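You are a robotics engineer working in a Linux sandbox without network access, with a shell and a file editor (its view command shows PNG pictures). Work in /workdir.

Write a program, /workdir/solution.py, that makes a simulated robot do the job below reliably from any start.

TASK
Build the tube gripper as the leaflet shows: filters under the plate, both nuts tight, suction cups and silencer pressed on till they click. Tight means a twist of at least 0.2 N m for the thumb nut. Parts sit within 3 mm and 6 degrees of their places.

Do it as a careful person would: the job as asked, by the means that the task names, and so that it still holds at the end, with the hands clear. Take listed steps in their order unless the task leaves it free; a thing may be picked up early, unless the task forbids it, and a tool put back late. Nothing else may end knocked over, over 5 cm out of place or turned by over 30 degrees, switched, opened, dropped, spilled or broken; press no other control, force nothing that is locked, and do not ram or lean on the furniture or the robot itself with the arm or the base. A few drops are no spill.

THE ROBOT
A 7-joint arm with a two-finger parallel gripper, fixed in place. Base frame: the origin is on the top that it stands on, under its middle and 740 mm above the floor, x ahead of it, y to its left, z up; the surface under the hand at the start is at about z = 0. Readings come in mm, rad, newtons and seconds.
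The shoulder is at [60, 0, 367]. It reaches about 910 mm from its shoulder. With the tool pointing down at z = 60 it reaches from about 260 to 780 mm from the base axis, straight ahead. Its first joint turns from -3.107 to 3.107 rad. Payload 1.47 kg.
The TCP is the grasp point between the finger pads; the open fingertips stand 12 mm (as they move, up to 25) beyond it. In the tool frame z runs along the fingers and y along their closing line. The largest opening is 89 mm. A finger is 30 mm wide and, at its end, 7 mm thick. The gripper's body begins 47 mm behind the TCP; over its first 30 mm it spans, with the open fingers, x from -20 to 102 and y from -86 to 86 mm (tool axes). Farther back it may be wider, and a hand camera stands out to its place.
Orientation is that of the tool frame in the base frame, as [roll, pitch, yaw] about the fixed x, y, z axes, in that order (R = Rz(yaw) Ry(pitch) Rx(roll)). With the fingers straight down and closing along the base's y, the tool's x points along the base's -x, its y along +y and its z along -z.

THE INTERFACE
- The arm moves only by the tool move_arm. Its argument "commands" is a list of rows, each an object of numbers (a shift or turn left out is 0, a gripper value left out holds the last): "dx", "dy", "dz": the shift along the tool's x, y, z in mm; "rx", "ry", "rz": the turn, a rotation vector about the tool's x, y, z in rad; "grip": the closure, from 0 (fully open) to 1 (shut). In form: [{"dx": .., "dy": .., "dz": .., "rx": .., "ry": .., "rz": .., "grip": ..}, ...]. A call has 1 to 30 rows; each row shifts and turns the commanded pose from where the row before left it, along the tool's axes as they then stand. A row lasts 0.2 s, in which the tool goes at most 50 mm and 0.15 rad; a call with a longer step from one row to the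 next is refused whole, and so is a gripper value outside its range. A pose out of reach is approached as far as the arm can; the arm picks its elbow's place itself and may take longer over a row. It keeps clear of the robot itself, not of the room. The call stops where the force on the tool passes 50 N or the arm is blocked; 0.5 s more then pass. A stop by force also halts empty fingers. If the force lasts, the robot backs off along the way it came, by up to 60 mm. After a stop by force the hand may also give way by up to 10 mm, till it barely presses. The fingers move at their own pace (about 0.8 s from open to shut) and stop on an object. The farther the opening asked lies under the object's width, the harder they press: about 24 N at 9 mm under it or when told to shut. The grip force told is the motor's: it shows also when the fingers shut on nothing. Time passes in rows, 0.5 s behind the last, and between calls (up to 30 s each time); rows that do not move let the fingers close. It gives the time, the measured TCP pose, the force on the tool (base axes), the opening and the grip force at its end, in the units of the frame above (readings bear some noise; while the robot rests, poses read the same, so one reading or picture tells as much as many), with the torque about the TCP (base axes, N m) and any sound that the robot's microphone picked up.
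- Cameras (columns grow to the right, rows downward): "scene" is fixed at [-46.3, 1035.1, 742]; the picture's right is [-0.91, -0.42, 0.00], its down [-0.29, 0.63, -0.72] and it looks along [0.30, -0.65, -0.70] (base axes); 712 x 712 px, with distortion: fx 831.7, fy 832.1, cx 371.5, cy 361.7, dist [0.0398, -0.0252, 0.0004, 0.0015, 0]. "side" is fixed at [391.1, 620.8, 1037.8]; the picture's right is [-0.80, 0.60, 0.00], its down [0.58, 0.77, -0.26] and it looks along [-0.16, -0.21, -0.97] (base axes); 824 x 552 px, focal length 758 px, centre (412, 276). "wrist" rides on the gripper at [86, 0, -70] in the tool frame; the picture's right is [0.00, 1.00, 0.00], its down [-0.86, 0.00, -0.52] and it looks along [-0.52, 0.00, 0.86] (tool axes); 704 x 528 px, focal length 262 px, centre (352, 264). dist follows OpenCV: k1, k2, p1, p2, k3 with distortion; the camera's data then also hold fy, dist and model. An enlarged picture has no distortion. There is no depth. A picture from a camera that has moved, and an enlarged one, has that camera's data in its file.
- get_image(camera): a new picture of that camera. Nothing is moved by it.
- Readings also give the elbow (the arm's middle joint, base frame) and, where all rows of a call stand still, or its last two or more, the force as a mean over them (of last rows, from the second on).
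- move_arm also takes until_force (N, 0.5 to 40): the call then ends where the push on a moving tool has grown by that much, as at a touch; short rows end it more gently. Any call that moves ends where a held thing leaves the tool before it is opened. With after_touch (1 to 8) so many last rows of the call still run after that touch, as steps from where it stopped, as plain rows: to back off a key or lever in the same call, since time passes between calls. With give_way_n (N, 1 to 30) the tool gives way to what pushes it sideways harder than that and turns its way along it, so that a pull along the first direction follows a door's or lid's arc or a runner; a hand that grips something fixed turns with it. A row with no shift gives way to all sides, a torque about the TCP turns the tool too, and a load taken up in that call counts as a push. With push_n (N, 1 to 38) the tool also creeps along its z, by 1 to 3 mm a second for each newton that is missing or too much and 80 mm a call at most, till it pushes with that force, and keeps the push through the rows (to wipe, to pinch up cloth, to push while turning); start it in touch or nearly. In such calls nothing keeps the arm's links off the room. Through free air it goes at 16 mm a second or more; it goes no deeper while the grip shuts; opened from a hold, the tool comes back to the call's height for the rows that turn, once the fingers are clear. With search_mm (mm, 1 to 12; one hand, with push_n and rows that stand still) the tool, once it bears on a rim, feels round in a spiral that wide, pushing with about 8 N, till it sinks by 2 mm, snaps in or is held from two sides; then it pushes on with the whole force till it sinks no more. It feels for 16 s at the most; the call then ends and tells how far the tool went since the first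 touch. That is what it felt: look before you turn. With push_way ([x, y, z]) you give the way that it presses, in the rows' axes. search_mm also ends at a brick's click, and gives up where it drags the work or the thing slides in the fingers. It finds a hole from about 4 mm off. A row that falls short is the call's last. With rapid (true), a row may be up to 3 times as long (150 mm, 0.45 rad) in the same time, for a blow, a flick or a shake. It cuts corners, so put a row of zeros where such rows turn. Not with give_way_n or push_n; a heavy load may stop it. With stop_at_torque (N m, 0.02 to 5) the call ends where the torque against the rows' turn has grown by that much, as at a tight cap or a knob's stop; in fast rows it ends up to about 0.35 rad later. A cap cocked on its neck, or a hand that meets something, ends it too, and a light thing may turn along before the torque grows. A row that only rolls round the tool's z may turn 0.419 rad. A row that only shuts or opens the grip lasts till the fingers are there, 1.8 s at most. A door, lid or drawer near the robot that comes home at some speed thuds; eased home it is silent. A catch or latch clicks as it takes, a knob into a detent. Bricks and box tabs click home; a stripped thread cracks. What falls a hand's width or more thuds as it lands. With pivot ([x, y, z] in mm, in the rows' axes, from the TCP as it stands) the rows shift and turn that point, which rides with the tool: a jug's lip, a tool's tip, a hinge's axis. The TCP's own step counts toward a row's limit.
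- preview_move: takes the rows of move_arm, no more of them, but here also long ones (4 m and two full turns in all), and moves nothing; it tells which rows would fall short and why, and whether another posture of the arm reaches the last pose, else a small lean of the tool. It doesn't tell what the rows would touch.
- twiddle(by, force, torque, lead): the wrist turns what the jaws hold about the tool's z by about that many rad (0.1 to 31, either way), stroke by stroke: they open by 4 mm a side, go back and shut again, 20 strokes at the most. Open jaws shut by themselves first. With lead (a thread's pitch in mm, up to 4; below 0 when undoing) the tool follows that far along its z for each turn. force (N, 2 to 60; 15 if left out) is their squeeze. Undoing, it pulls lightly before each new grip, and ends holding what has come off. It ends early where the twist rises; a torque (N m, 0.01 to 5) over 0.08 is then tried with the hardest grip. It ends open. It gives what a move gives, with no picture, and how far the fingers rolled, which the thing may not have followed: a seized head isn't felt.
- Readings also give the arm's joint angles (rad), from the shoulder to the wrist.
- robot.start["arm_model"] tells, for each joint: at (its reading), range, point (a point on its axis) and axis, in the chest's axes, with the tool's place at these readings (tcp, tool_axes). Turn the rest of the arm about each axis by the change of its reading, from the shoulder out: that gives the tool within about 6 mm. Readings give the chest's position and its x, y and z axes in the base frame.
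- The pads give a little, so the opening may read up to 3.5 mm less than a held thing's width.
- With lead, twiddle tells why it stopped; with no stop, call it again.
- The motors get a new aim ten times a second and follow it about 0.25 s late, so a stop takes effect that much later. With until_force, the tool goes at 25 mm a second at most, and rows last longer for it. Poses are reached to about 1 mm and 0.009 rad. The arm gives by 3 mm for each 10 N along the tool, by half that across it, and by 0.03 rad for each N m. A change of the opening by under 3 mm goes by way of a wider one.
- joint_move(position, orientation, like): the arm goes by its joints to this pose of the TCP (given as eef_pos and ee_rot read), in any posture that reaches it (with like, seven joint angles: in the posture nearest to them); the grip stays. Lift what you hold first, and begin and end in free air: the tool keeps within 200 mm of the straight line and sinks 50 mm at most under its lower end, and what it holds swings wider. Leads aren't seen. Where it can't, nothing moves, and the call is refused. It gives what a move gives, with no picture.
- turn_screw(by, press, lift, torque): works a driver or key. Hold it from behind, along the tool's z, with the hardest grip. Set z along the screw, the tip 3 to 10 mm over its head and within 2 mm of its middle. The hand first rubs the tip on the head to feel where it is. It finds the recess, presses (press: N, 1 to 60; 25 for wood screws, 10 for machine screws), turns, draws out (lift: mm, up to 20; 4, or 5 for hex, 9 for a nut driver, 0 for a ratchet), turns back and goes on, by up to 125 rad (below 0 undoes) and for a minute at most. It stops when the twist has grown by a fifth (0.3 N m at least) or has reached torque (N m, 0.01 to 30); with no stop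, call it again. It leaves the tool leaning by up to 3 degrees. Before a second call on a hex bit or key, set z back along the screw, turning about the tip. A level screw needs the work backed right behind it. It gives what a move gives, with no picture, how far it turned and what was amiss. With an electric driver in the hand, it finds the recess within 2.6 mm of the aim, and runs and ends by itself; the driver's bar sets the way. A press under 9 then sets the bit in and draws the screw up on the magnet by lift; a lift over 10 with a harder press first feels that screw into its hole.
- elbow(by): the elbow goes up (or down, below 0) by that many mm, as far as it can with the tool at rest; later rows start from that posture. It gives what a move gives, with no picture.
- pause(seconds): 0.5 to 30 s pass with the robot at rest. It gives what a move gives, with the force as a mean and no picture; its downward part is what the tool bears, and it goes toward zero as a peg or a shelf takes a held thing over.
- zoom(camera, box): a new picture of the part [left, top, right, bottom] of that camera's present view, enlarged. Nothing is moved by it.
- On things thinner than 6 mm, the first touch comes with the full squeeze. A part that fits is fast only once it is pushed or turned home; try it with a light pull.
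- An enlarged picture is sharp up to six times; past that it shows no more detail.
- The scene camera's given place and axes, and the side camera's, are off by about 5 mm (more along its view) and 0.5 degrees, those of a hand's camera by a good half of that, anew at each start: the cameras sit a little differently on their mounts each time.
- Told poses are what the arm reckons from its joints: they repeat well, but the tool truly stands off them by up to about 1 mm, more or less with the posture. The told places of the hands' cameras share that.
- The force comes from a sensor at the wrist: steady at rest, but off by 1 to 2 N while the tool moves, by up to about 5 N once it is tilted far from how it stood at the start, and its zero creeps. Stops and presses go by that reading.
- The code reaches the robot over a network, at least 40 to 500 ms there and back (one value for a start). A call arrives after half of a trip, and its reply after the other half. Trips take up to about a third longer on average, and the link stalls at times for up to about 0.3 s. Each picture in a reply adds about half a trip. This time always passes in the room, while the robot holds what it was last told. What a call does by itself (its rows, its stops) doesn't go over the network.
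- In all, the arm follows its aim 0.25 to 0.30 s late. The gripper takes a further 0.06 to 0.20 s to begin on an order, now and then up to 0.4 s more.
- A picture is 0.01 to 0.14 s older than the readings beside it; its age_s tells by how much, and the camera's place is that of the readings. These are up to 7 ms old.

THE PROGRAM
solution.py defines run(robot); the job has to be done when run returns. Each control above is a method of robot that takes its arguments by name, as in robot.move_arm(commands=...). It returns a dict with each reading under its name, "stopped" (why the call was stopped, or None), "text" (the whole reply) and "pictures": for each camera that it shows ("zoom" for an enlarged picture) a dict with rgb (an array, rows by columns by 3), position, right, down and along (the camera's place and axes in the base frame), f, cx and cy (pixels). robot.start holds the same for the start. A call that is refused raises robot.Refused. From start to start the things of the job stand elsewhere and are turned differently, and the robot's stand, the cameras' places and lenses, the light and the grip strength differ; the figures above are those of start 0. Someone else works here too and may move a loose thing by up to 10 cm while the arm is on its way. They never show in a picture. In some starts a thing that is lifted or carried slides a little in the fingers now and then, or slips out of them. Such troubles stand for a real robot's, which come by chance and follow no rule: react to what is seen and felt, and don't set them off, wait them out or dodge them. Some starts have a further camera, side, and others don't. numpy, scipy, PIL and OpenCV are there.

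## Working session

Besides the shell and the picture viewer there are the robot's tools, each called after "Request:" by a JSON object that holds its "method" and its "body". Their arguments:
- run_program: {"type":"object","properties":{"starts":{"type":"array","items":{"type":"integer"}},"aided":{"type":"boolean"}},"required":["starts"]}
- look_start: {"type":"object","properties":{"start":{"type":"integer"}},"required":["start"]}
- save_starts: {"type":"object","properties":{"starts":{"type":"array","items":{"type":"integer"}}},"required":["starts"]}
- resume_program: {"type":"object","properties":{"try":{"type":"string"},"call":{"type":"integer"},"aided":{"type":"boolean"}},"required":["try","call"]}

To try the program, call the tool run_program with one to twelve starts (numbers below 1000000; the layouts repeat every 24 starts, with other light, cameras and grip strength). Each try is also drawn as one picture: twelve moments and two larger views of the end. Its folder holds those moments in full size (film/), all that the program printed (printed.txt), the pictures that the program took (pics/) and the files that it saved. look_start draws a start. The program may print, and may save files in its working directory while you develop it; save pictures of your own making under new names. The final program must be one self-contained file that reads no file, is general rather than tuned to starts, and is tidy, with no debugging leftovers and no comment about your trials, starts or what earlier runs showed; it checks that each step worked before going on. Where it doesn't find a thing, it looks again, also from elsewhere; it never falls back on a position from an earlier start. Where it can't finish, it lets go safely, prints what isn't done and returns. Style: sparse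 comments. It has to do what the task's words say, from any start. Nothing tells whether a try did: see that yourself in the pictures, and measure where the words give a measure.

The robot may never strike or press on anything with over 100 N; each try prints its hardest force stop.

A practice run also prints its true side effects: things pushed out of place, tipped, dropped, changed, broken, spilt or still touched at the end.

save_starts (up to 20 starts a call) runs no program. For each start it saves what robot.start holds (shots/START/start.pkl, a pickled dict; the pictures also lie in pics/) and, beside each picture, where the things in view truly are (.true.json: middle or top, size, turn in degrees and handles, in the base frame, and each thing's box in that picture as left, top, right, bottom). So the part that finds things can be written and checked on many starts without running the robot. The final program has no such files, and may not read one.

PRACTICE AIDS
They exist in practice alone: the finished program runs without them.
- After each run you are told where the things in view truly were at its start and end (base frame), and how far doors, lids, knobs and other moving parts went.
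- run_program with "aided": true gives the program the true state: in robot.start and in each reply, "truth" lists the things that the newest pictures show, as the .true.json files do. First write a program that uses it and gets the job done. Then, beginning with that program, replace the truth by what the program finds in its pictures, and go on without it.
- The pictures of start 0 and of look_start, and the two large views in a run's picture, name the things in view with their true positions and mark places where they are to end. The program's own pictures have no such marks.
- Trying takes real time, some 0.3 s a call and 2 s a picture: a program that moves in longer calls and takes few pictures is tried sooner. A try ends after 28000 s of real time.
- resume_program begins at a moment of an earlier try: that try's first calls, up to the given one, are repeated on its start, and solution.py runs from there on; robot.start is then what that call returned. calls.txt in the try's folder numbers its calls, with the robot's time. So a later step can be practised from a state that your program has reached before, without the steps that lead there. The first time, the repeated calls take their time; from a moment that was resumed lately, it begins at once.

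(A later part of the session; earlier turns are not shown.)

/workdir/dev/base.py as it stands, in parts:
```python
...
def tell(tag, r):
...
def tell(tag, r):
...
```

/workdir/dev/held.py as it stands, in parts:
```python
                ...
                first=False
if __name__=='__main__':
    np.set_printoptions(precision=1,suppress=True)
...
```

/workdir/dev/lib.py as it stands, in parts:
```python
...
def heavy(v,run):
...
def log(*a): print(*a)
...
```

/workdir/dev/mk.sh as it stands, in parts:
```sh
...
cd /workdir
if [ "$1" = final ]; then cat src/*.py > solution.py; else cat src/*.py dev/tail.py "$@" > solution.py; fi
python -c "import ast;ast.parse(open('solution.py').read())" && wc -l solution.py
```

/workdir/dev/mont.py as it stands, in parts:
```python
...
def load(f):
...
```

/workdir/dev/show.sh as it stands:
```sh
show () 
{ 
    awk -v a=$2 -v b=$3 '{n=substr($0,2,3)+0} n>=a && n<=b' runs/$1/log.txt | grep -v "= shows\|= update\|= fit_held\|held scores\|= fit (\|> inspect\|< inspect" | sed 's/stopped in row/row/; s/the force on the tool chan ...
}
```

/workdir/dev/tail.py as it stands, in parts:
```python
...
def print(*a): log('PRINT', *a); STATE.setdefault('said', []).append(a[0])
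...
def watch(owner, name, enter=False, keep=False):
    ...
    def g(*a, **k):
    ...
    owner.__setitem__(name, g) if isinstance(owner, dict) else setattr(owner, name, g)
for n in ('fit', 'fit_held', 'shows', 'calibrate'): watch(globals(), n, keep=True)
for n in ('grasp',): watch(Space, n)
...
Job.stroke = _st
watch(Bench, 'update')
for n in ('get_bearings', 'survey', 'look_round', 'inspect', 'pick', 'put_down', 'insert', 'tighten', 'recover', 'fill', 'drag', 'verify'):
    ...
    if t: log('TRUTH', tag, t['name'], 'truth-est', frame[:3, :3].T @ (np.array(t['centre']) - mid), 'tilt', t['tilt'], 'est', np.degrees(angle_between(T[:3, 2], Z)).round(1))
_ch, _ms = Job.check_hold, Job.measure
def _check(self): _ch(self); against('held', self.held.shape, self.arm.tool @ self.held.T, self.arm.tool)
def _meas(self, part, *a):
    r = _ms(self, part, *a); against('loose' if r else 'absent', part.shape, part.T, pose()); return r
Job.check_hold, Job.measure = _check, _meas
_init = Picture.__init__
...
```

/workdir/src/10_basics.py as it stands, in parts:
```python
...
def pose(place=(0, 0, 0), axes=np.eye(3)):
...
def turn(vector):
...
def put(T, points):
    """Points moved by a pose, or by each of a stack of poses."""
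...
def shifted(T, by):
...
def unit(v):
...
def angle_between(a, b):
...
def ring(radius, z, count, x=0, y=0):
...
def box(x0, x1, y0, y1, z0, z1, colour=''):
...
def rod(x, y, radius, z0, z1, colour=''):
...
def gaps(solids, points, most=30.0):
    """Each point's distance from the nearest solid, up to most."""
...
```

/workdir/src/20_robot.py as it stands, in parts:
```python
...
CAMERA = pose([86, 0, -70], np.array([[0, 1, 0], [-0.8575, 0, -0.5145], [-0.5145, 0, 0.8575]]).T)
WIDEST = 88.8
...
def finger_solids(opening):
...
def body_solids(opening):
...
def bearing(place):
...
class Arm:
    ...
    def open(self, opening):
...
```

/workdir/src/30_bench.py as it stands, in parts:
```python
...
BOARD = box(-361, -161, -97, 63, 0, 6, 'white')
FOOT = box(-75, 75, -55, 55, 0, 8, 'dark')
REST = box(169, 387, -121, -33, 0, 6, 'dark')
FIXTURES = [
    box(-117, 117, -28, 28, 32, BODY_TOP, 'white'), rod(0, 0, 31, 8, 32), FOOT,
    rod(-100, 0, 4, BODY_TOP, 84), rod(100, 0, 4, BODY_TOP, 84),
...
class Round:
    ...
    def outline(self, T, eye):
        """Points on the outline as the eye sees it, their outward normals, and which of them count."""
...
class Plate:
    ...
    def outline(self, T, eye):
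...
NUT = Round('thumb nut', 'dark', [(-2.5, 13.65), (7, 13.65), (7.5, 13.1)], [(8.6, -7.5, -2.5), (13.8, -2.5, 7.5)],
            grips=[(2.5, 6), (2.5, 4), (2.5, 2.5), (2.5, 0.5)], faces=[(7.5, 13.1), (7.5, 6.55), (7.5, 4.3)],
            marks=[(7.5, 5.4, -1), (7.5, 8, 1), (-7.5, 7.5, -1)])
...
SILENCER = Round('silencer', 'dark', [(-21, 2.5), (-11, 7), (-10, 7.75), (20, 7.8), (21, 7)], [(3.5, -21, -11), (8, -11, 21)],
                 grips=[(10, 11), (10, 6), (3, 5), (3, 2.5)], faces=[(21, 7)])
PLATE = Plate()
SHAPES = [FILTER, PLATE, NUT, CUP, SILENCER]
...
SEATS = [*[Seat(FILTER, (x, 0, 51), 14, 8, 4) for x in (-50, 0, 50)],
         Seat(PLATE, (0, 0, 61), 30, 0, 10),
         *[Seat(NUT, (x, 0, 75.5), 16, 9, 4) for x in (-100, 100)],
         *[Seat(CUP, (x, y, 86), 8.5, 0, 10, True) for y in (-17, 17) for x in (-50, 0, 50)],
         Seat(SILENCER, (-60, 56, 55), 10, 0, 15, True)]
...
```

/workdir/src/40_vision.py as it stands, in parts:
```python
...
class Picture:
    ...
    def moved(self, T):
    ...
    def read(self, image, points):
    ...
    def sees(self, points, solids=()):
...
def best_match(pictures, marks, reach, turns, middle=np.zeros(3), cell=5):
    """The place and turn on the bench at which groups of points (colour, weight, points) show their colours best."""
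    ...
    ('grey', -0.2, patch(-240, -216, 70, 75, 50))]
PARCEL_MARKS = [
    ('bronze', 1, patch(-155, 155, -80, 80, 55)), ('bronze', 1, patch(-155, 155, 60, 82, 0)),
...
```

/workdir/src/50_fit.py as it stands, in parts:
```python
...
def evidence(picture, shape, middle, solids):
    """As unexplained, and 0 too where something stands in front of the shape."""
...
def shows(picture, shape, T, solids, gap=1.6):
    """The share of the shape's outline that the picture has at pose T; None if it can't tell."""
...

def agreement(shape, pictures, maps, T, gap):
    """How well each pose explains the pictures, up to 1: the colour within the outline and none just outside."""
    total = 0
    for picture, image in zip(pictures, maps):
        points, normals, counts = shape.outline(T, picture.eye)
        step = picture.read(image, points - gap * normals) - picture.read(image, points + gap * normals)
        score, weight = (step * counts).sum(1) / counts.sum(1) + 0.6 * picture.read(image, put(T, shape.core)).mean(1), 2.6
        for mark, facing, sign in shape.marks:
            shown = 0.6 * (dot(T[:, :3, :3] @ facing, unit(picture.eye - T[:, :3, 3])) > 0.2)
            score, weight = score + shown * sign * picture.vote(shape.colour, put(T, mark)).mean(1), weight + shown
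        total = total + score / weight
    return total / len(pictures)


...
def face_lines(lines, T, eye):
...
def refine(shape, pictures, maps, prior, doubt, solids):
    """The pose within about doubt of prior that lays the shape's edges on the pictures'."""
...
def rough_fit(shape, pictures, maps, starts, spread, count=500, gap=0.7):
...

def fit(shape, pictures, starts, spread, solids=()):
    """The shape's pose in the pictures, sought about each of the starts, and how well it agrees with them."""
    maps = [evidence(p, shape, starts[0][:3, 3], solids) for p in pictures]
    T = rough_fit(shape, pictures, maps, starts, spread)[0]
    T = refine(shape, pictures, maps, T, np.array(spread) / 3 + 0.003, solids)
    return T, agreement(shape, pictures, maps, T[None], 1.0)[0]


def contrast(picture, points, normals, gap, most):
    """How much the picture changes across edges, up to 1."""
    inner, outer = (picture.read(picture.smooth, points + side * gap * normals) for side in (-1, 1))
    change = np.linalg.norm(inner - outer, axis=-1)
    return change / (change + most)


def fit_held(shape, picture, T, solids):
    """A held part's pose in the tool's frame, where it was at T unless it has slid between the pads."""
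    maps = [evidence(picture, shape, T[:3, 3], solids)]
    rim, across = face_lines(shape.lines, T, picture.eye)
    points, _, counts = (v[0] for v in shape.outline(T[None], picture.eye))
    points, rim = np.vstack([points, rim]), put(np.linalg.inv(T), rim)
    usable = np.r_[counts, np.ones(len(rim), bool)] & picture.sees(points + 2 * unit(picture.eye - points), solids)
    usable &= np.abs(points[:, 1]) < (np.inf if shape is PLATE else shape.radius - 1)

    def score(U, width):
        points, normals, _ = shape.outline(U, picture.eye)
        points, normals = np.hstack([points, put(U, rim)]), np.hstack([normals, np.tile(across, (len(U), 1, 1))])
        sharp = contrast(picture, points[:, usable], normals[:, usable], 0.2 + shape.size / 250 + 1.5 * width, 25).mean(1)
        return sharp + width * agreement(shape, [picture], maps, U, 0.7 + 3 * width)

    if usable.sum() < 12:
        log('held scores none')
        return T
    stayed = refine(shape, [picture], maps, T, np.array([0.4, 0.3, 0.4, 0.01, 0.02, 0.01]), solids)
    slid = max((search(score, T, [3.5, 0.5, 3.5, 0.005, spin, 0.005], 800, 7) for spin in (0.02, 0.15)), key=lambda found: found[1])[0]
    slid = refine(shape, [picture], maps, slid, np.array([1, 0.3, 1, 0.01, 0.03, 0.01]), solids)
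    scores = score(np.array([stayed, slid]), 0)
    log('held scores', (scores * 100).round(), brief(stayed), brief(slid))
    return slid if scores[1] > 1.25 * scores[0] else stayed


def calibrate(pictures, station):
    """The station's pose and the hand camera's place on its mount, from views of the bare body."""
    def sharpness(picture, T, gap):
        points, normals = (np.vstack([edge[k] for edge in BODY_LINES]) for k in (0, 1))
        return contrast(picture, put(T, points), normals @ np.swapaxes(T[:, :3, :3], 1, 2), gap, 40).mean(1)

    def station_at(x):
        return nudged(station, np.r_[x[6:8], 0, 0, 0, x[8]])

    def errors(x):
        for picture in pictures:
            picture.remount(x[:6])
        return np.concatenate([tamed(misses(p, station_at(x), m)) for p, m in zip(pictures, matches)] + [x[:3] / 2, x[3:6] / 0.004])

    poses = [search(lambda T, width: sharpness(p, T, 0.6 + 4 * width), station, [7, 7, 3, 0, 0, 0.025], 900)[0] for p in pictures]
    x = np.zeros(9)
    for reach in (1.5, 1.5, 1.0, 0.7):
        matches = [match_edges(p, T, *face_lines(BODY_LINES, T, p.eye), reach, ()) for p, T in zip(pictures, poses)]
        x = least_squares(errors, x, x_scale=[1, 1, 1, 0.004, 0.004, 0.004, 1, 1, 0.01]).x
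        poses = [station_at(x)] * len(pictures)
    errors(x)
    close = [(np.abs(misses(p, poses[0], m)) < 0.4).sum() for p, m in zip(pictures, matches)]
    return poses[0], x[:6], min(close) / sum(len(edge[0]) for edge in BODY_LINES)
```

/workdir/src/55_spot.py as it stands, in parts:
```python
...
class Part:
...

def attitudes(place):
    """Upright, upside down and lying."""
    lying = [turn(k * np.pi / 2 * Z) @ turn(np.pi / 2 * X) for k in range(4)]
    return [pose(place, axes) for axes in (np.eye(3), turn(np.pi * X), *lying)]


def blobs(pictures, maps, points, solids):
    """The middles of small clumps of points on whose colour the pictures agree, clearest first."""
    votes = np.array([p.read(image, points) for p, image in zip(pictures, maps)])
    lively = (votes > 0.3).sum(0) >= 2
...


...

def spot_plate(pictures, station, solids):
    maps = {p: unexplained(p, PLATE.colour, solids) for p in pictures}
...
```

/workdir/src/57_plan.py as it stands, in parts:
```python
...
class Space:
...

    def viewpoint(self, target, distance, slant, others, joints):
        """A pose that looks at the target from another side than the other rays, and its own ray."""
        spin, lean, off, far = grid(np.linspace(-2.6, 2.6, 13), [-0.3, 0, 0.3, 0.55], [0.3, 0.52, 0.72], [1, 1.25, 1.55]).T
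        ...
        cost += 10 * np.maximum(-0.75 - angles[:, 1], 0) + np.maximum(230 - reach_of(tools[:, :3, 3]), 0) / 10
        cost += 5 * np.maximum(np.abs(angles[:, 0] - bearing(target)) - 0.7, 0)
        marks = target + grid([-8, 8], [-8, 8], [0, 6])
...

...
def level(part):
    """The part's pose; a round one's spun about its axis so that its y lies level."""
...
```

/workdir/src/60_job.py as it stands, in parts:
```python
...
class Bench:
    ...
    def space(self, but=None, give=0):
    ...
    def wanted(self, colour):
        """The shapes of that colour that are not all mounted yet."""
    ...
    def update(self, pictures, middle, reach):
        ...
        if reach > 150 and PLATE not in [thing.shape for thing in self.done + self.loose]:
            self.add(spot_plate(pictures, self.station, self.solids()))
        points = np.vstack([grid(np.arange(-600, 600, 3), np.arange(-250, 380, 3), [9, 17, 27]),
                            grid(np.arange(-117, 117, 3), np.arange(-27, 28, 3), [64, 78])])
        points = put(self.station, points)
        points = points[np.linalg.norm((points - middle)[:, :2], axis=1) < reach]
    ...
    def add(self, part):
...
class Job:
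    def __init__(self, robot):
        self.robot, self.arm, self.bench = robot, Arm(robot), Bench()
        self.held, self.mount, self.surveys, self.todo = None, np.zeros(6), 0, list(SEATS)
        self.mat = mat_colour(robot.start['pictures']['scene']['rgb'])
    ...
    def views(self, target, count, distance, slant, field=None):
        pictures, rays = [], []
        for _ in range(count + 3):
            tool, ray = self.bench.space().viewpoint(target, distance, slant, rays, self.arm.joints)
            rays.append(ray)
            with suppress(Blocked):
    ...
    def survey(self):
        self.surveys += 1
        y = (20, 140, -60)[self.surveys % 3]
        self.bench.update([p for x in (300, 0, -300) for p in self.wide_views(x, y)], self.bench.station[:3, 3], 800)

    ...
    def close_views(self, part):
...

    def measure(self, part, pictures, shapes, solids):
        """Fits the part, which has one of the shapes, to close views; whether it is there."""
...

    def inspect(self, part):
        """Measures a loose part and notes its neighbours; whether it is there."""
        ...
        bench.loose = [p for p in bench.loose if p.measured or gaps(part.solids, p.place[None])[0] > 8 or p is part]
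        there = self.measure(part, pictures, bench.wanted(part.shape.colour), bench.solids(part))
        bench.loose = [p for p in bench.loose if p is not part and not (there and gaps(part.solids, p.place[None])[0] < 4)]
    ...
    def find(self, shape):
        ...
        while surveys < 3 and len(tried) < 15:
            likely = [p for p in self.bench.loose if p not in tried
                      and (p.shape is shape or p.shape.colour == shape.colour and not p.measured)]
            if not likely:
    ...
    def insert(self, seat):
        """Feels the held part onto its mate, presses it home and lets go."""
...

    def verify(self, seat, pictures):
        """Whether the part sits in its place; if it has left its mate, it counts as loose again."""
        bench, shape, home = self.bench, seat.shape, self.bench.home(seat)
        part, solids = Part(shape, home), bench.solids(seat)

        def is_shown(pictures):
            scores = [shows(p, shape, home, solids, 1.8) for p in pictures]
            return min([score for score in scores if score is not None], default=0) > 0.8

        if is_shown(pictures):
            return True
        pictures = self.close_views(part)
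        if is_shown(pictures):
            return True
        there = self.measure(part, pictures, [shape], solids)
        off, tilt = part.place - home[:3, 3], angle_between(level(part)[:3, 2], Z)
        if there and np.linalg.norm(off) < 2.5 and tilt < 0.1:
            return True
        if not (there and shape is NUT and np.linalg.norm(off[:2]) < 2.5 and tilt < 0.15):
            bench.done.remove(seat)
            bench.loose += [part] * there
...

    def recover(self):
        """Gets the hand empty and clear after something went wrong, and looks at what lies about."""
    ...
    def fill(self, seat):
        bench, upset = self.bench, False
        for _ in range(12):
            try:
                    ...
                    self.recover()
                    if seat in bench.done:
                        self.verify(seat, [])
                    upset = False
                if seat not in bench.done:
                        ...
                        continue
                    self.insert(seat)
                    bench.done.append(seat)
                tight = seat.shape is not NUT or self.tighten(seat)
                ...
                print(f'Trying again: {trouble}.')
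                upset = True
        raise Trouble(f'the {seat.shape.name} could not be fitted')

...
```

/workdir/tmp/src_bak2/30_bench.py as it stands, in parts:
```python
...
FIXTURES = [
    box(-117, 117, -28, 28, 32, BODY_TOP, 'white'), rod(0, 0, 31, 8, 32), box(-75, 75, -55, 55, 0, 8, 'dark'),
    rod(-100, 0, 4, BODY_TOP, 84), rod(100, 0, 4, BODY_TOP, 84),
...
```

```bash
cd /workdir; python - <<'E'
def sub(p,a,b):
    s=open(p).read(); assert s.count(a)==1,(p,a,s.count(a)); open(p,'w').write(s.replace(a,b))
F='src/50_fit.py'
s=open(F).read()
a=s.index("def fit(shape"); b=s.index("def fit_held(")
s=s[:a]+'''def contrast(picture, points, normals, gap, most):
    """How much the picture changes across edges, up to 1."""
    inner, outer = (picture.read(picture.smooth, points + side * gap * normals) for side in (-1, 1))
    change = np.linalg.norm(inner - outer, axis=-1)
    return change / (change + most)


def sharpness(shape, pictures, T, solids):
    """How clearly the pictures have edges where the shape has, whatever their colours; up to 1."""
    total, count = 0, 4
    for picture in pictures:
        points, normals, counts = (v[0] for v in shape.outline(T[None], picture.eye))
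        rim, across = face_lines(shape.lines, T, picture.eye)
        points, normals = np.vstack([points[counts], rim]), np.vstack([normals[counts], across])
        seen = picture.sees(points + 2 * unit(picture.eye - points), solids)
        total, count = total + contrast(picture, points, normals, 0.5, 25)[seen].sum(), count + seen.sum()
    return total / count


def fit(shape, pictures, starts, spread, solids):
    """The shape's pose in the pictures, sought about each of the starts, and its quality, up to 1."""
    maps = [evidence(p, shape, starts[0][:3, 3], solids) for p in pictures]

    def finish(T):
        T = refine(shape, pictures, maps, T, np.array(spread) / 3 + 0.003, solids)
        skin = put(T, shape.skin)
        sunk_or_afloat = np.clip(max(-skin[:, 2].min(), gaps(solids, skin).min() - 1) - 1.5, 0, 6)
        quality = 0.4 * agreement(shape, pictures, maps, T[None], 1.0)[0] + 0.6 * sharpness(shape, pictures, T, solids)
        return T, quality - 0.025 * sunk_or_afloat + 0.02 * (T[2, 2] > 0.99)

    found = sorted((rough_fit(shape, pictures, maps, [start], spread) for start in starts), key=lambda f: -f[1])
    return max((finish(T) for T, _ in found[:5]), key=lambda f: f[1])


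'''+s[b:]
s=s.replace("""    def sharpness(picture, T, gap):
        points, normals = (np""","""    def crispness(picture, T, gap):
        points, normals = (np""").replace("lambda T, width: sharpness(p, T,","lambda T, width: crispness(p, T,")
open(F,'w').write(s)
sub('src/55_spot.py','''def attitudes(place):
    """Upright, upside down and lying."""
    lying = [turn(k * np.pi / 2 * Z) @ turn(np.pi / 2 * X) for k in range(4)]
''','''def attitudes(place, spin=0):
    """Upright, upside down and lying."""
    lying = [turn((spin + k * np.pi / 2) * Z) @ turn(np.pi / 2 * X) for k in range(4)]
''')
J='src/60_job.py'
s=open(J).read()
a=s.index("    def measure(self"); b=s.index("    def inspect(self")
s=s[:a]+s[b:]
s=s.replace("self.measure(","measure(")
open(J,'w').write(s)
s=open('src/55_spot.py').read()
s=s.replace('''def blobs(''','''def measure(part, pictures, shapes, solids):
    """Fits the part, which has one of the shapes, to close views; whether it is there."""
    def best(starts, spread):
        return max(((shape, *fit(shape, pictures, starts, spread, solids)) for shape in shapes), key=lambda f: f[2])

    if part.shape is PLATE:
        shape, T, quality = best([part.T], [7, 7, 7, 0.12, 0.12, 0.06])
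    else:
        shape, T, quality = first = best(attitudes(part.place), [5, 5, 4, 0.35, 0.35, 0.35])
        if quality < 0.75:
            shape, T, quality = max(first, best(attitudes(T[:3, 3], np.pi / 4), [5, 5, 4, 0.35, 0.35, 0.35]), key=lambda f: f[2])
    if quality < 0.44 or np.mean(shares(pictures, shape, T, solids)) < 0.62:
        return False
    part.shape, part.quality, part.measured = shape, 1, True
    part.T = pose(T[:3, 3]) if shape is not PLATE and T[2, 2] > np.cos(0.07) else T
    return True


def blobs(''')
open('src/55_spot.py','w').write(s)
sub(F,'''def agreement(''','''def shares(pictures, shape, T, solids):
    """What shows gives for the pictures that can tell."""
    return [share for share in (shows(p, shape, T, solids, 1.8) for p in pictures) if share is not None] or [0]


def agreement(''')
E
cat > tmp/t_meas.py <<'E'
exec(open('dev/lib.py').read())
cases=pickle.load(open('tmp/cases.pkl','rb'))
seen={}; todo=[]
for run,k,i,name,T,q in cases:
    if (run,k) in seen: continue
    near=sum(r==run and np.linalg.norm(p-T[:3,3])<15 for (r,_),p in seen.items())
    seen[run,k]=T[:3,3]
    dark=name in ('thumb nut','silencer')
    if not dark and name!='cup plate' and abs(T[2,2])>.98 and q>.8 and k%5: continue
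    if near<(4 if dark else 2) or run.endswith('66'): todo.append((run,k,i,name,T,q))
_fit=fit; got=[]
def fit(*a):
    r=_fit(*a); got.append((a[0].name,*r)); return r
res=[]; cache={}
for run,k,i,name,T0,q0 in todo[int(sys.argv[1])::2]:
    if run not in cache: cache={run:pickle.load(open(run+'/log.pkl','rb'))}
    shape,pics,starts,spread,solids=heavy(cache[run]['rec'][i][2],run)
    solids=[s for s in solids if not(s.colour=='dark'==shape.colour and s.round and s.half[0]<15 and np.linalg.norm(s.frame[:3,3]-starts[0][:3,3])<30)]
    part=Part(shape,starts[0]); got=[]; t=time.time()
    ok=measure(part,pics,[NUT,SILENCER] if shape.colour=='dark' else [shape],solids)
    nm,T,q=max(got,key=lambda g:g[2])
    old=max((c for c in cases if c[:2]==(run,k)),key=lambda c:c[5])
    res.append((run,k,ok,nm,T,q,shares(pics,{s.name:s for s in SHAPES}[nm],T,solids),old[3:],time.time()-t))
pickle.dump(res,open(f'tmp/meas{sys.argv[1]}.pkl','wb')); print(len(res))
E
cat > tmp/t_meas2.py <<'E'
exec(open('dev/lib.py').read())
res=pickle.load(open('tmp/meas0.pkl','rb'))+pickle.load(open('tmp/meas1.pkl','rb')); res.sort(key=lambda r:(r[3],*r[:2]))
b=lambda T:f"{np.round(T[:3,3]).astype(int)}/{int(np.degrees(angle_between(T[:3,2],Z)))}"
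n=0
for run,k,ok,nm,T,q,sc,old,t in res:
    ang=angle_between(T[:3,2],old[1][:3,2]); ang=min(ang,np.pi-ang) if nm=='filter' else ang
    same=nm==old[0] and np.linalg.norm(T[:3,3]-old[1][:3,3])<1 and ang<.08
    if (not same or q<.55 or not ok) and (q>.38 or old[2]>.35): print(run[5:8],run[-2:],k,'OK' if ok else '--',nm[:5],b(T),f'{q:.2f}',np.round(sc,1),'' if same else f'| {old[0][:5]} {b(old[1])}',f'{old[2]:.2f}')
    else: n+=1
print(n,'fine; time',np.mean([r[-1] for r in res]))
E
export OMP_NUM_THREADS=1; time (python tmp/t_meas.py 0 & python tmp/t_meas.py 1; wait); python tmp/t_meas2.py
```

```text
184
184
028 58 583 -- cup p [ 636 -847    7]/33 0.11 [1. 0.] | cup p [ 654 -860   -7]/35 0.40
028 58 709 -- cup p [ 732 -776   -5]/36 0.30 [0.7 0.7] | cup p [ 728 -781   -5]/37 0.37
028 58 743 -- cup p [ 785 -701   12]/48 0.25 [0.6 0.5] | cup p [ 774 -693   25]/55 0.36
028 58 846 -- cup p [ 635 -839   19]/54 0.08 [0.  0.6] | cup p [ 640 -835   19]/53 0.40
028 58 923 -- cup p [ 751 -746    8]/59 0.35 [0.4 0.5] | cup p [ 756 -750    9]/69 0.48
028 58 1002 -- cup p [ 698 -772   24]/52 0.23 [0.5 0.6] | cup p [ 700 -767   25]/53 0.48
025 25 404 OK silen [147 499   8]/89 0.74 [1. 1.] | thumb [143 506   8]/71 0.51
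025 26 442 OK silen [122 520   8]/88 0.54 [0.7 0.8] | silen [121 521   7]/86 0.44
025 26 464 OK silen [122 519   6]/83 0.44 [0.7 0.7] | thumb [140 520  23]/138 0.18
025 26 480 OK silen [122 520   8]/89 0.61 [1.  0.7] | silen [125 518   5]/116 0.54
025 33 378 OK silen [ 543 -271   21]/0 0.64 [0.6 0.9] | thumb [ 543 -269   26]/84 0.66
025 33 449 OK silen [ 385 -291    8]/89 0.62 [0.8 1. ] | silen [ 385 -289    5]/90 0.63
025 33 485 OK silen [ 385 -291    8]/89 0.62 [0.7 0.7] | silen [ 383 -287    5]/81 0.51
032 70 534 OK silen [ 466 -115   55]/0 0.55 [0.9 1. ] | silen [ 465 -114   60]/176 0.24
032 71 581 -- sucti [237 351  85]/2 0.58 [0] | sucti [246 348  94]/95 0.07
025 33 389 -- thumb [478 119  13]/100 0.43 [0.9 0.9]  0.34
028 58 174 OK thumb [ 198 -395   12]/43 0.61 [1.  0.5] | thumb [ 200 -392   15]/135 0.41
032 66 249 OK thumb [357 285  15]/1 0.51 [0.9] | thumb [359 283  21]/112 0.17
032 66 277 -- thumb [304 204  14]/137 0.40 [0] | silen [333 232   4]/82 0.18
032 66 326 OK thumb [357 285  16]/1 0.52 [1.] | thumb [366 273  16]/69 0.14
032 66 401 OK thumb [357 285  16]/1 0.51 [0.8] | silen [350 291  19]/99 0.16
032 66 471 OK thumb [357 285  15]/1 0.52 [0.9] | thumb [358 282  20]/117 0.22
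032 68 235 OK thumb [189 -11   7]/0 0.67 [1.  0.8] | thumb [188 -10  12]/133 0.67
032 68 288 OK thumb [449 391   8]/0 0.83 [0.9 0.9] | thumb [450 387  12]/99 0.36
032 70 551 -- thumb [747  -7  15]/82 0.38 [0.6] | silen [742  -9  21]/161 0.05
343 fine; time 1.8166664398234824
real	5m42.739s
user	11m13.038s
sys	0m2.494s
```

```bash
cd /workdir; python - <<'E'
def sub(p,a,b):
    s=open(p).read(); assert s.count(a)==1,(p,a,s.count(a)); open(p,'w').write(s.replace(a,b))
J='src/60_job.py'
sub('src/40_vision.py',"PARCEL_MARKS = [","BUSH_MARKS = [('dark', 1, ring(10, 15, 32)), ('dark', -1, ring(5.4, 15, 24))]\nPARCEL_MARKS = [")
sub('src/55_spot.py','''def spot_plate(''','''def spot_bush(pictures, station, ground):
    """A nut on dark ground shows only by its bright bush."""
    middle = put(station, ground.frame[:3, 3] * [1, 1, 2])
    T, score = best_match(pictures, BUSH_MARKS, int(ground.half[0]), [0], middle, cell=1)
    return Part(NUT, shifted(T, NUT.height / 2 * Z), score)


def spot_plate(''')
s=open(J).read()
a=s.index("    def verify(self"); b=s.index("    def recover(self")
s=s[:a]+'''    def verify(self, seat, pictures):
        """Whether the part sits in its place; notes it as mounted, as loose or as missing."""
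        bench, shape, home = self.bench, seat.shape, self.bench.home(seat)
        bench.loose = [p for p in bench.loose if p.shape.colour != shape.colour or np.linalg.norm(p.place - home[:3, 3]) > 16]
        part, solids = Part(shape, home), bench.solids(seat)
        sits = min(shares(pictures, shape, home, solids)) > 0.8
        for again in range(2):
            if not sits:
                self.doubts += again
                pictures = pictures + self.close_views(part)
                sits = np.median(shares(pictures, shape, home, solids)) > 0.8
        there = sits or measure(part, pictures[-2:], [shape], solids)
        off, tilt = part.place - home[:3, 3], angle_between(level(part)[:3, 2], Z)
        sits = there and np.linalg.norm(off) < 2.5 and tilt < 0.1
        mounted = sits or there and shape is NUT and np.linalg.norm(off[:2]) < 2.5 and tilt < 0.15
        bench.done = [other for other in bench.done if other is not seat] + [seat] * bool(mounted)
        bench.loose += [part] * (there and not mounted)
        return sits

'''+s[b:]
open(J,'w').write(s)
sub(J,"""        bench, upset = self.bench, False
""","""        bench, upset, begun = self.bench, False, seat in self.filled
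""") if 0 else None
sub(J,"""                    if seat in bench.done:
                        self.verify(seat, [])
""","""                    if seat in self.begun:
                        self.verify(seat, [])
""")
sub(J,"""                    self.insert(seat)
""","""                    self.begun.add(seat)
                    self.insert(seat)
""")
sub(J,"""                upset = True
""","""                upset, self.doubts = True, self.doubts + 1
""")
sub(J,"self.held, self.mount, self.surveys, self.todo = None, np.zeros(6), 0, list(SEATS)","self.held, self.mount, self.todo, self.begun = None, np.zeros(6), list(SEATS), set()\n        self.doubts = 0  # each one makes the next looks come from another side")
sub(J,"""        self.surveys += 1
        y = (20, 140, -60)[self.surveys % 3]
""","""        self.doubts += 1
        y = (20, 140, -60)[self.doubts % 3]
""")
sub(J,"""        pictures, rays = [], []
        for _ in range(count + 3):
            tool, ray = self.bench.space().viewpoint(target, distance, slant, rays, self.arm.joints)
""","""        pictures, rays, side = [], [], min(self.doubts, 1) * turn(2.4 * self.doubts * Z)[0]
        for _ in range(count + 3):
            tool, ray = self.bench.space().viewpoint(target, distance, slant, side, rays, self.arm.joints)
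""")
sub('src/57_plan.py','''    def viewpoint(self, target, distance, slant, others, joints):
        """A pose that looks at the target from another side than the other rays, and its own ray."""''','''    def viewpoint(self, target, distance, slant, side, others, joints):
        """A pose that looks at the target, rather from that side and not along the other rays, and its own ray."""''')
sub('src/57_plan.py',"cost += 5 * np.maximum(np.abs(angles[:, 0] - bearing(target)) - 0.7, 0)","cost += 5 * np.maximum(np.abs(angles[:, 0] - bearing(target)) - 0.7, 0) + rays @ side")
sub(J,"""if p not in tried
""","""if p not in tried and (p.failures < 3 or surveys)
""")
t=open('dev/tail.py').read()
t=t.replace("_ch, _ms = Job.check_hold, Job.measure","_ch, _ms = Job.check_hold, measure")
t=t.replace("""def _meas(self, part, *a):
    r = _ms(self, part, *a);""","""def measure(part, *a):
    r = _ms(part, *a);""").replace("Job.check_hold, Job.measure = _check, _meas","Job.check_hold = _check")
t=t.replace("for n in ('fit', 'fit_held', 'shows', 'calibrate'): watch(globals(), n, keep=True)","for n in ('fit', 'fit_held', 'shows', 'calibrate', 'spot_bush'): watch(globals(), n, keep=True)")
t=t.replace("watch(Bench, 'update')","watch(Bench, 'update', keep=True)")
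open('dev/tail.py','w').write(t)
E
cat > tmp/t_bush.py <<'E'
exec(open('dev/lib.py').read())
for run in sorted(glob.glob('runs/032_*')+glob.glob('runs/028_*'))[int(sys.argv[1])::2]:
    d=pickle.load(open(run+'/log.pkl','rb')); st=d['station']
    calls=[l.split() for l in open(run+'/calls.txt')]
    files=sorted((f for f in glob.glob(run+'/pics/*.png') if '/000_' not in f),key=lambda f:int(f.split('/')[-1].split('_')[0]))
    order=[(int(c[0]),c[-1]) for c in calls if c[-1] in ('zoom','get_image')]
    wide=[f for f,(n,k) in zip(files,order) if k=='get_image']
    mat=next(heavy(a,run) for k,nm,a,r in d['rec'] if nm=='calibrate')[0][0].mat
    def pic(f):
        j=json.load(open(f[:-4]+'.json')); j=j.get('camera',j) if isinstance(j.get('camera'),dict) else j
        return j
    if sys.argv[1]=='9': break
    print(pic(wide[0])); break
E
python tmp/t_bush.py 0
```

```text
{'position': [197.6, 434.0, 371.0], 'right': [0.3464, 0.9381, 0.0001], 'down': [0.8021, -0.2962, 0.5186], 'along': [0.4865, -0.1796, -0.855], 'f': 261.8, 'cx': 352.0, 'cy': 264.0, 'age_s': 0.018}
```

```bash
cd /workdir; cat > tmp/t_bush.py <<'E'
exec(open('dev/lib.py').read())
def wides(run):
    d=pickle.load(open(run+'/log.pkl','rb')); st=d['station']
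    calls=[l.split() for l in open(run+'/calls.txt')]
    files=sorted((f for f in glob.glob(run+'/pics/*.png') if '/000_' not in f),key=lambda f:int(f.split('/')[-1].split('_')[0]))
    order=[(int(c[0]),c[-1]) for c in calls if c[-1] in ('zoom','get_image')]
    mat=next(heavy(a,run) for k,nm,a,r in d['rec'] if nm=='calibrate')[0][0].mat
    def pic(n,f):
        j=json.load(open(f[:-4]+'.json')); j['rgb']=cv2.imread(f)[...,::-1].copy()
        p=Picture(j,mat,(),d['mount']); p.hand=moved(finger_solids(WIDEST)+body_solids(WIDEST),p.told@np.linalg.inv(CAMERA)); p.n=n; return p
    return st,[(n,f) for f,(n,k) in zip(files,order) if k=='get_image'],pic
if __name__=='__main__':
  for run in sorted(glob.glob('runs/032_*')+glob.glob('runs/028_*')+['runs/026_start42'])[int(sys.argv[1])::2]:
    st,w,pic=wides(run)
    groups=[w[:9]]
    if run.endswith('66'): groups+=[[x for x in w if a<x[0]<=b] for a,b in ((227,245),(249,267),(277,295),(304,322),(326,344),(352,370))]
    for g in groups:
        pics=[pic(*x) for x in g]; t=time.time()
        r=[spot_bush(pics,st,s) for s in (FOOT,REST)]
        print(run[-2:],len(pics),*[f'{put(np.linalg.inv(st),p.place).round()} {p.quality:.2f}' for p in r],round(time.time()-t,1))
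E
python tmp/t_bush.py 0 > tmp/a0.txt & python tmp/t_bush.py 1 > tmp/a1.txt; wait; cat tmp/a0.txt tmp/a1.txt
```

```text
42 8 [-16. -51.  16.] 0.54 [288. -68.  14.] 0.32 1.2
49 9 [-61. -20.  16.] 0.15 [214. -42.  14.] 0.19 1.1
51 9 [-17. -52.  16.] 0.19 [ 260. -124.   14.] 0.11 1.3
53 9 [-35. -59.  16.] 0.12 [224. -59.  14.] 0.42 1.2
55 9 [-68.  60.  16.] 0.14 [193. -81.  14.] 0.22 1.3
57 9 [ 21. -56.  16.] 0.14 [ 348. -108.   14.] 0.18 1.1
59 9 [ 19. -69.  16.] 0.26 [356. -65.  14.] 0.22 1.1
61 9 [-42.  52.  16.] 0.13 [227. -62.  14.] 0.24 1.3
63 9 [-4. 24. 16.] 0.18 [318. -26.  14.] 0.18 1.2
65 9 [-56. -59.  16.] 0.15 [ 277. -131.   14.] 0.12 1.2
67 9 [43. 21. 16.] 0.15 [219. -47.  14.] 0.36 1.1
69 9 [ 54. -60.  16.] 0.13 [356. -18.  14.] 0.17 1.2
71 9 [-64. -60.  16.] 0.14 [ 269. -126.   14.] 0.16 1.2
48 9 [-24. -43.  16.] 0.17 [ 385. -107.   14.] 0.15 1.3
50 9 [ 21. -14.  16.] 0.16 [ 294. -107.   14.] 0.24 1.3
52 9 [-15. -22.  16.] 0.16 [ 334. -100.   14.] 0.21 1.1
54 9 [26. 18. 15.] 0.17 [284. -75.  13.] 0.41 1.3
56 9 [ 46. -13.  16.] 0.13 [235. -54.  14.] 0.42 1.2
58 9 [15. 71. 16.] 0.23 [191. -19.  14.] 0.12 1.3
60 9 [-46. -60.  16.] 0.16 [185. -32.  14.] 0.15 1.1
62 9 [-37. -24.  16.] 0.17 [206. -58.  14.] 0.23 1.2
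64 9 [-39.  41.  16.] 0.13 [367. -47.  14.] 0.18 1.2
66 9 [-15. -52.  16.] 0.64 [289. -67.  14.] 0.45 1.2
66 9 [-15. -52.  16.] 0.34 [268. -29.  14.] 0.19 1.1
66 9 [-16. -51.  16.] 0.58 [325. -40.  14.] 0.11 1.3
66 9 [-16. -52.  16.] 0.53 [354. -24.  14.] 0.13 1.4
66 9 [-15. -52.  16.] 0.34 [268. -29.  14.] 0.17 1.1
66 9 [-16. -51.  16.] 0.60 [330. -40.  14.] 0.11 1.3
66 9 [-16. -52.  16.] 0.57 [ 333. -117.   14.] 0.12 1.3
68 9 [27. -5. 16.] 0.14 [ 291. -125.   14.] 0.15 1.2
70 9 [ 9. 24. 16.] 0.20 [211. -65.  14.] 0.19 1.1
```

```bash
cd /workdir; python - <<'E'
def sub(p,a,b):
    s=open(p).read(); assert s.count(a)==1,(p,a,s.count(a)); open(p,'w').write(s.replace(a,b))
sub('src/55_spot.py','''def spot_bush(pictures, station, ground):
    """A nut on dark ground shows only by its bright bush."""
    middle = put(station, ground.frame[:3, 3] * [1, 1, 2])
    T, score = best_match(pictures, BUSH_MARKS, int(ground.half[0]), [0], middle, cell=1)
''','''def spot_bush(pictures, station):
    """A nut on the body's dark foot shows only by its bright bush."""
    T, score = best_match(pictures, BUSH_MARKS, 75, [0], put(station, [0, 0, 8]), cell=1)
''')
sub('src/30_bench.py',"FOOT = box(-75, 75, -55, 55, 0, 8, 'dark')\n","")
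sub('src/30_bench.py',"rod(0, 0, 31, 8, 32), FOOT,","rod(0, 0, 31, 8, 32), box(-75, 75, -55, 55, 0, 8, 'dark'),")
sub('src/60_job.py',"""            self.add(spot_plate(pictures, self.station, self.solids()))
""","""            self.add(spot_plate(pictures, self.station, self.solids()))
        if reach > 300 and NUT in self.wanted('dark'):
            self.add(spot_bush(pictures, self.station))
""")
E
source dev/show.sh; show 032_start71 470 540 200 | grep -v "loose <" | head -70; echo; grep -n "REFUSED\|DRIFT" runs/032_start60/log.txt | cut -c1-230 | head -14
```

```text
[471 807] = grasp (<suction cup [139.5 370.2 13. ]/0.0 q1.00>, array(24, 4, 4)) -> ([137.4 372.2 33.8]/170.0, 36, 0.68) 
[471 807] > pick (<suction cup [139.5 370.2 13. ]/0.0 q1.00>, [137.4 372.2 33.8]/170.0, 36)
[472 810] move_arm {} p [81.0, 373.2, 109.2] F [-0.4, 0.3, 0.8] w 36.1 
[475 814] move_arm {'until_force': 4} p [137.4, 372.6, 33.8] F [-0.3, 0.5, 0.5] w 36.1 
[476 816] move_arm {} p [137.3, 372.5, 33.7] F [-0.2, 0.5, 0.5] w 22.0 
[477 818] move_arm {'until_force': 12} p [132.2, 377.9, 77.5] F [-0.1, 0.7, 0.5] w 22.0 
[477 818] > insert (<seat suction cup (50, 17, 86)>)
[478 821] joint_move {} p [239.0, 351.0, 164.8] F [-0.3, 0.7, 0.8] w 0.0 the held thing left the tool; the commanded pose is now the measured one 
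[478 821] ! insert Trouble('the arm was stopped: the held thing left the tool; the commanded pose is now the measured one')
[478 821] PRINT Trying again: the arm was stopped: the held thing left the tool; the commanded pose is now the measured one.
[478 821] > recover ()
[479 822] move_arm {} p [238.8, 350.8, 164.9] F [-0.6, 0.5, 0.8] w 36.1 
[480 825] move_arm {'until_force': 15} p [246.7, 351.7, 209.3] F [-0.3, 0.9, 0.5] w 36.1 
[480 825] > look_round ([246.7 351.7 209.3])
[481 826] move_arm {} p [247.0, 351.2, 209.1] F [-0.2, 0.6, 0.7] w 88.9 
[491 840] = grasp (<suction cup [257.3 366.1 79.3]/89.4 q1.00>, array(24, 4, 4)) -> (None, None, inf) cpu 3.5
[491 840] = grasp (<suction cup [257.3 366.1 79.3]/89.4 q1.00>, array(48, 4, 4)) -> (None, None, inf) cpu 2.0
[491 840] = grasp (<suction cup [257.3 366.1 79.3]/89.4 q1.00>, array(48, 4, 4)) -> (None, None, inf) cpu 2.4
[491 840] = grasp (<suction cup [257.3 366.1 79.3]/89.4 q1.00>, array(96, 4, 4)) -> (None, None, inf) cpu 3.9
[491 840] = grasp (<suction cup [257.3 366.1 79.3]/89.4 q1.00>, array(36, 4, 4)) -> (None, None, inf) cpu 7.5
[491 840] = grasp (<suction cup [257.3 366.1 79.3]/89.4 q1.00>, array(36, 4, 4)) -> (None, None, inf) cpu 8.1
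[491 840] PRINT Trying again: the suction cup cannot be gripped where it is.
[491 840] > recover ()
[492 869] move_arm {} p [314.6, 353.5, 175.4] F [-0.4, 0.5, 0.9] w 88.9 
[493 871] move_arm {'until_force': 15} p [314.2, 352.9, 220.3] F [-0.5, 0.7, 1.0] w 88.9 
[493 871] > look_round ([314.2 352.9 220.3])
[503 883] = grasp (<suction cup [257.4 366.4 79.5]/89.4 q1.00>, array(24, 4, 4)) -> (None, None, inf) cpu 3.4
[503 883] = grasp (<suction cup [257.4 366.4 79.5]/89.4 q1.00>, array(48, 4, 4)) -> (None, None, inf) cpu 1.9
[503 883] = grasp (<suction cup [257.4 366.4 79.5]/89.4 q1.00>, array(48, 4, 4)) -> (None, None, inf) cpu 2.4
[503 883] = grasp (<suction cup [257.4 366.4 79.5]/89.4 q1.00>, array(96, 4, 4)) -> (None, None, inf) cpu 3.9
[503 883] = grasp (<suction cup [257.4 366.4 79.5]/89.4 q1.00>, array(36, 4, 4)) -> (None, None, inf) cpu 7.1
[503 883] = grasp (<suction cup [257.4 366.4 79.5]/89.4 q1.00>, array(36, 4, 4)) -> (None, None, inf) cpu 7.9
[503 883] = grasp (<suction cup [257.4 366.4 79.5]/89.4 q1.00>, array(24, 4, 4)) -> (None, None, inf) cpu 3.3
[503 883] = grasp (<suction cup [257.4 366.4 79.5]/89.4 q1.00>, array(48, 4, 4)) -> (None, None, inf) cpu 2.2
[503 883] = grasp (<suction cup [257.4 366.4 79.5]/89.4 q1.00>, array(48, 4, 4)) -> (None, None, inf) cpu 2.5
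[503 883] = grasp (<suction cup [257.4 366.4 79.5]/89.4 q1.00>, array(96, 4, 4)) -> (None, None, inf) cpu 4.0
[503 883] = grasp (<suction cup [257.4 366.4 79.5]/89.4 q1.00>, array(36, 4, 4)) -> ([275.8 377.4 99.2]/150.0, 29, 26.75) cpu 8.0
[503 883] = grasp (<suction cup [257.4 366.4 79.5]/89.4 q1.00>, array(36, 4, 4)) -> ([275.8 377.4 99.2]/150.0, 29, 26.74) cpu 8.1
[503 883] > pick (<suction cup [257.4 366.4 79.5]/89.4 q1.00>, [275.8 377.4 99.2]/150.0, 29)
[504 915] move_arm {} p [304.5, 330.0, 174.8] F [-0.1, 0.8, 1.0] w 29.3 
[509 922] move_arm {'until_force': 4} p [277.1, 377.3, 100.4] F [-0.3, 0.8, 2.6] w 29.3 row 10: touch
[510 923] move_arm {} p [277.2, 377.3, 100.4] F [-0.2, 1.0, 1.5] w 21.6 
[511 926] move_arm {'until_force': 12} p [294.5, 365.6, 138.0] F [-0.9, 0.3, 1.0] w 21.6 pop 
[514 931] > put_down ([407.5 374.2 45.6]/156.2, 36)
[518 938] move_arm {'until_force': 4} p [406.8, 374.7, 41.9] F [-0.1, 0.4, 1.1] w 21.6 row 12: touch
[519 939] move_arm {} p [406.8, 374.7, 41.9] F [0.0, 0.5, 0.8] w 35.6 
[521 942] move_arm {} p [406.8, 374.6, 86.7] F [-0.1, 0.7, 0.7] w 88.4 
[525 946] = grasp (<suction cup [404.6 377.7 11.6]/89.6 q1.00>, array(24, 4, 4)) -> ([410.9 364.3 30.8]/150.4, 36, 7.75) cpu 1.7
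[525 946] = grasp (<suction cup [404.6 377.7 11.6]/89.6 q1.00>, array(48, 4, 4)) -> ([410.9 364.3 30.8]/150.4, 36, 8.24) 
[525 946] = grasp (<suction cup [404.6 377.7 11.6]/89.6 q1.00>, array(48, 4, 4)) -> ([410.6 364.9 31.8]/140.4, 36, 7.48) 
[525 946] = grasp (<suction cup [404.6 377.7 11.6]/89.6 q1.00>, array(96, 4, 4)) -> ([409.1 368.2 30. ]/160.4, 36, 5.58) 
[525 946] > pick (<suction cup [404.6 377.7 11.6]/89.6 q1.00>, [410.9 364.3 30.8]/150.4, 36)
[526 952] move_arm {} p [440.1, 335.9, 108.0] F [-0.3, 0.6, 1.0] w 35.6 
[533 964] move_arm {'until_force': 4} p [410.5, 365.3, 31.1] F [-0.9, 0.0, 1.4] w 35.6 
[534 966] move_arm {} p [410.4, 365.1, 31.0] F [-1.1, 0.2, 1.5] w 21.6 
[535 968] move_arm {'until_force': 12} p [420.3, 343.3, 69.7] F [-0.9, 0.1, 0.9] w 21.6 
[535 968] > insert (<seat suction cup (50, 17, 86)>)

3:[ 25    52]   REFUSED joint_move it found no way there; nothing moved
4:[ 26    56]   REFUSED joint_move it found no way there; nothing moved
5:[ 26    56]   REFUSED joint_move it found no way there; nothing moved
6:[ 27    58]   REFUSED joint_move it found no way there; nothing moved
7:[ 28    60]   REFUSED joint_move it found no way there; nothing moved
8:[ 29    62]   REFUSED joint_move it found no way there; nothing moved
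9:[ 29    62]   REFUSED joint_move it found no way there; nothing moved
10:[ 29    62]   REFUSED joint_move it found no way there; nothing moved
11:[ 30    64]   REFUSED joint_move it found no way there; nothing moved
12:[ 31    66]   REFUSED joint_move it found no way there; nothing moved
13:[ 31    66]   REFUSED joint_move it found no way there; nothing moved
14:[ 32    69]   REFUSED joint_move it found no way there; nothing moved
169:[187   382]     DRIFT [-93.   9.   0. 279.  -0.  26. 140.] [-32.  12. -56. 279.  23.  27. 124.]
171:[188   384]     DRIFT [-93.   9.   0. 279.  -0.  26. 140.] [-32.  12. -56. 279.  23.  26. 124.]
```

```bash
cd /workdir; grep -c " pop" runs/0[23]*/log.txt | grep -v ":0"; grep -h " pop" runs/0[23]*/log.txt | cut -c1-150 | head -20; source dev/show.sh; show 032_start71 536 653 170 | grep -v "loose <\|= grasp\|move_arm {} " | head -70
```

```text
runs/025_start24/log.txt:3
runs/028_start54/log.txt:1
runs/032_start71/log.txt:1
[300   765]     move_arm {'until_force': 25} p [284.2, 350.1, 130.2] F [0.4, 0.0, -0.3] w 22.1 pop   
[310   784]     move_arm {'until_force': 25} p [285.1, 351.1, 129.5] F [0.2, 0.1, -0.1] w 21.6 pop   
[320   804]     move_arm {'until_force': 25} p [284.3, 352.9, 128.9] F [0.2, -0.1, -0.6] w 21.6 pop   
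[375   858]     move_arm {'until_force': 25} p [399.0, 297.0, 126.8] F [-0.5, -0.7, -0.6] w 21.8 pop   
[511   926]     move_arm {'until_force': 12} p [294.5, 365.6, 138.0] F [-0.9, 0.3, 1.0] w 21.6 pop   
[544 981] move_arm {'until_force': 10} p [224.3, 364.8, 100.3] F [1.2, -0.1, 0.8] w 21.6 snap row 9: touch
[547 983] > verify (<seat suction cup (50, 17, 86)>, (pic547))
[547 983] < verify -> True 
[547 983] > fill (<seat silencer (-60, 56, 55)>)
[553 992] > pick (<silencer [347.4 -78.6 21.2]/0.0 q1.00>, [349.7 -79.3 44.6]/170.0, 30)
[560 1002] move_arm {'until_force': 4} p [348.9, -79.8, 44.7] F [-0.4, 0.7, 1.1] w 30.4 
[562 1006] move_arm {'until_force': 12} p [357.9, -80.4, 88.7] F [-0.4, 0.9, 0.6] w 16.1 
[562 1006] > insert (<seat silencer (-60, 56, 55)>)
[569 1016] move_arm {'until_force': 15} p [199.4, 240.8, 78.6] F [-2.2, -3.0, 14.0] w 16.1 snap 
[572 1019] > verify (<seat silencer (-60, 56, 55)>, (pic572))
[572 1019] < verify -> True 
[577 1025] > verify (<seat thumb nut (-100, 0, 75.5)>, (pic575, pic577))
[577 1025] < verify -> True 
[577 1025] > verify (<seat thumb nut (100, 0, 75.5)>, (pic575, pic577))
[577 1025] < verify -> True 
[577 1025] > verify (<seat suction cup (-50, -17, 86)>, (pic575, pic577))
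[577 1025] < verify -> True 
[577 1025] > verify (<seat suction cup (0, -17, 86)>, (pic575, pic577))
[577 1025] < verify -> True 
[577 1025] > verify (<seat suction cup (50, -17, 86)>, (pic575, pic577))
[581 1030] < verify -> False 
[581 1030] > verify (<seat suction cup (-50, 17, 86)>, (pic575, pic577))
[581 1030] < verify -> True 
[581 1030] > verify (<seat suction cup (0, 17, 86)>, (pic575, pic577))
[581 1030] < verify -> True 
[581 1030] > verify (<seat suction cup (50, 17, 86)>, (pic575, pic577))
[581 1030] < verify -> True 
[581 1030] > verify (<seat silencer (-60, 56, 55)>, (pic575, pic577))
[581 1030] < verify -> True 
[581 1030] > fill (<seat suction cup (50, -17, 86)>)
[581 1030] > survey ()
[584 1036] POSTURE off [-15. 0. 15. 0. -1. -0. 0.]
[604 1070] > pick (<suction cup [476.6 224.5 11.3]/89.8 q1.00>, [468.1 228.9 32.3]/162.2, 36)
[612 1086] move_arm {'until_force': 4} p [467.9, 228.8, 32.4] F [-0.5, -0.5, 2.4] w 36.3 
[614 1090] move_arm {'until_force': 12} p [459.1, 239.3, 75.5] F [-0.1, 0.3, 0.4] w 21.6 
[616 1092] > put_down ([404. 381. 37.5]/166.9, 36)
[620 1098] move_arm {'until_force': 4} p [403.8, 381.2, 34.6] F [-0.5, 0.5, 1.5] w 21.6 row 12: touch
[627 1107] > pick (<suction cup [399.7 384.4 11.5]/91.6 q1.00>, [396.6 395.5 35. ]/136.2, 36)
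[631 1118] move_arm {'until_force': 4} p [396.2, 395.1, 34.3] F [0.5, 0.3, 0.2] w 36.7 
[633 1122] move_arm {'until_force': 12} p [378.9, 421.4, 67.7] F [0.9, 0.5, 0.0] w 22.0 
[633 1122] > insert (<seat suction cup (50, -17, 86)>)
[640 1132] move_arm {'until_force': 10} p [296.3, 351.1, 96.2] F [0.6, 3.2, 1.5] w 22.0 snap row 8: touch
[643 1135] > verify (<seat suction cup (50, -17, 86)>, (pic643))
[648 1141] < verify -> True 
[652 1146] > verify (<seat thumb nut (-100, 0, 75.5)>, (pic650, pic652))
[652 1146] < verify -> True 
[652 1146] > verify (<seat thumb nut (100, 0, 75.5)>, (pic650, pic652))
[652 1146] < verify -> True 
[652 1146] > verify (<seat suction cup (-50, -17, 86)>, (pic650, pic652))
[652 1146] < verify -> True 
[652 1146] > verify (<seat suction cup (0, -17, 86)>, (pic650, pic652))
[652 1146] < verify -> True 
[652 1146] > verify (<seat suction cup (50, -17, 86)>, (pic650, pic652))
[652 1146] < verify -> True 
[652 1146] > verify (<seat suction cup (-50, 17, 86)>, (pic650, pic652))
[652 1146] < verify -> True 
[652 1146] > verify (<seat suction cup (0, 17, 86)>, (pic650, pic652))
[652 1146] < verify -> True 
[652 1146] > verify (<seat suction cup (50, 17, 86)>, (pic650, pic652))
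[652 1146] < verify -> True 
[652 1146] > verify (<seat silencer (-60, 56, 55)>, (pic650, pic652))
[652 1146] < verify -> True 
[653 1149] move_arm {'until_force': 10} p [247.8, 333.2, 253.2] F [-0.3, 0.8, 0.5] w 88.4 
[653 1149] PRINT The tube gripper is built.
[653 1149] END done 13 real 1083 cpu 133 station [253.7 300.6 0. ]/0.0
```

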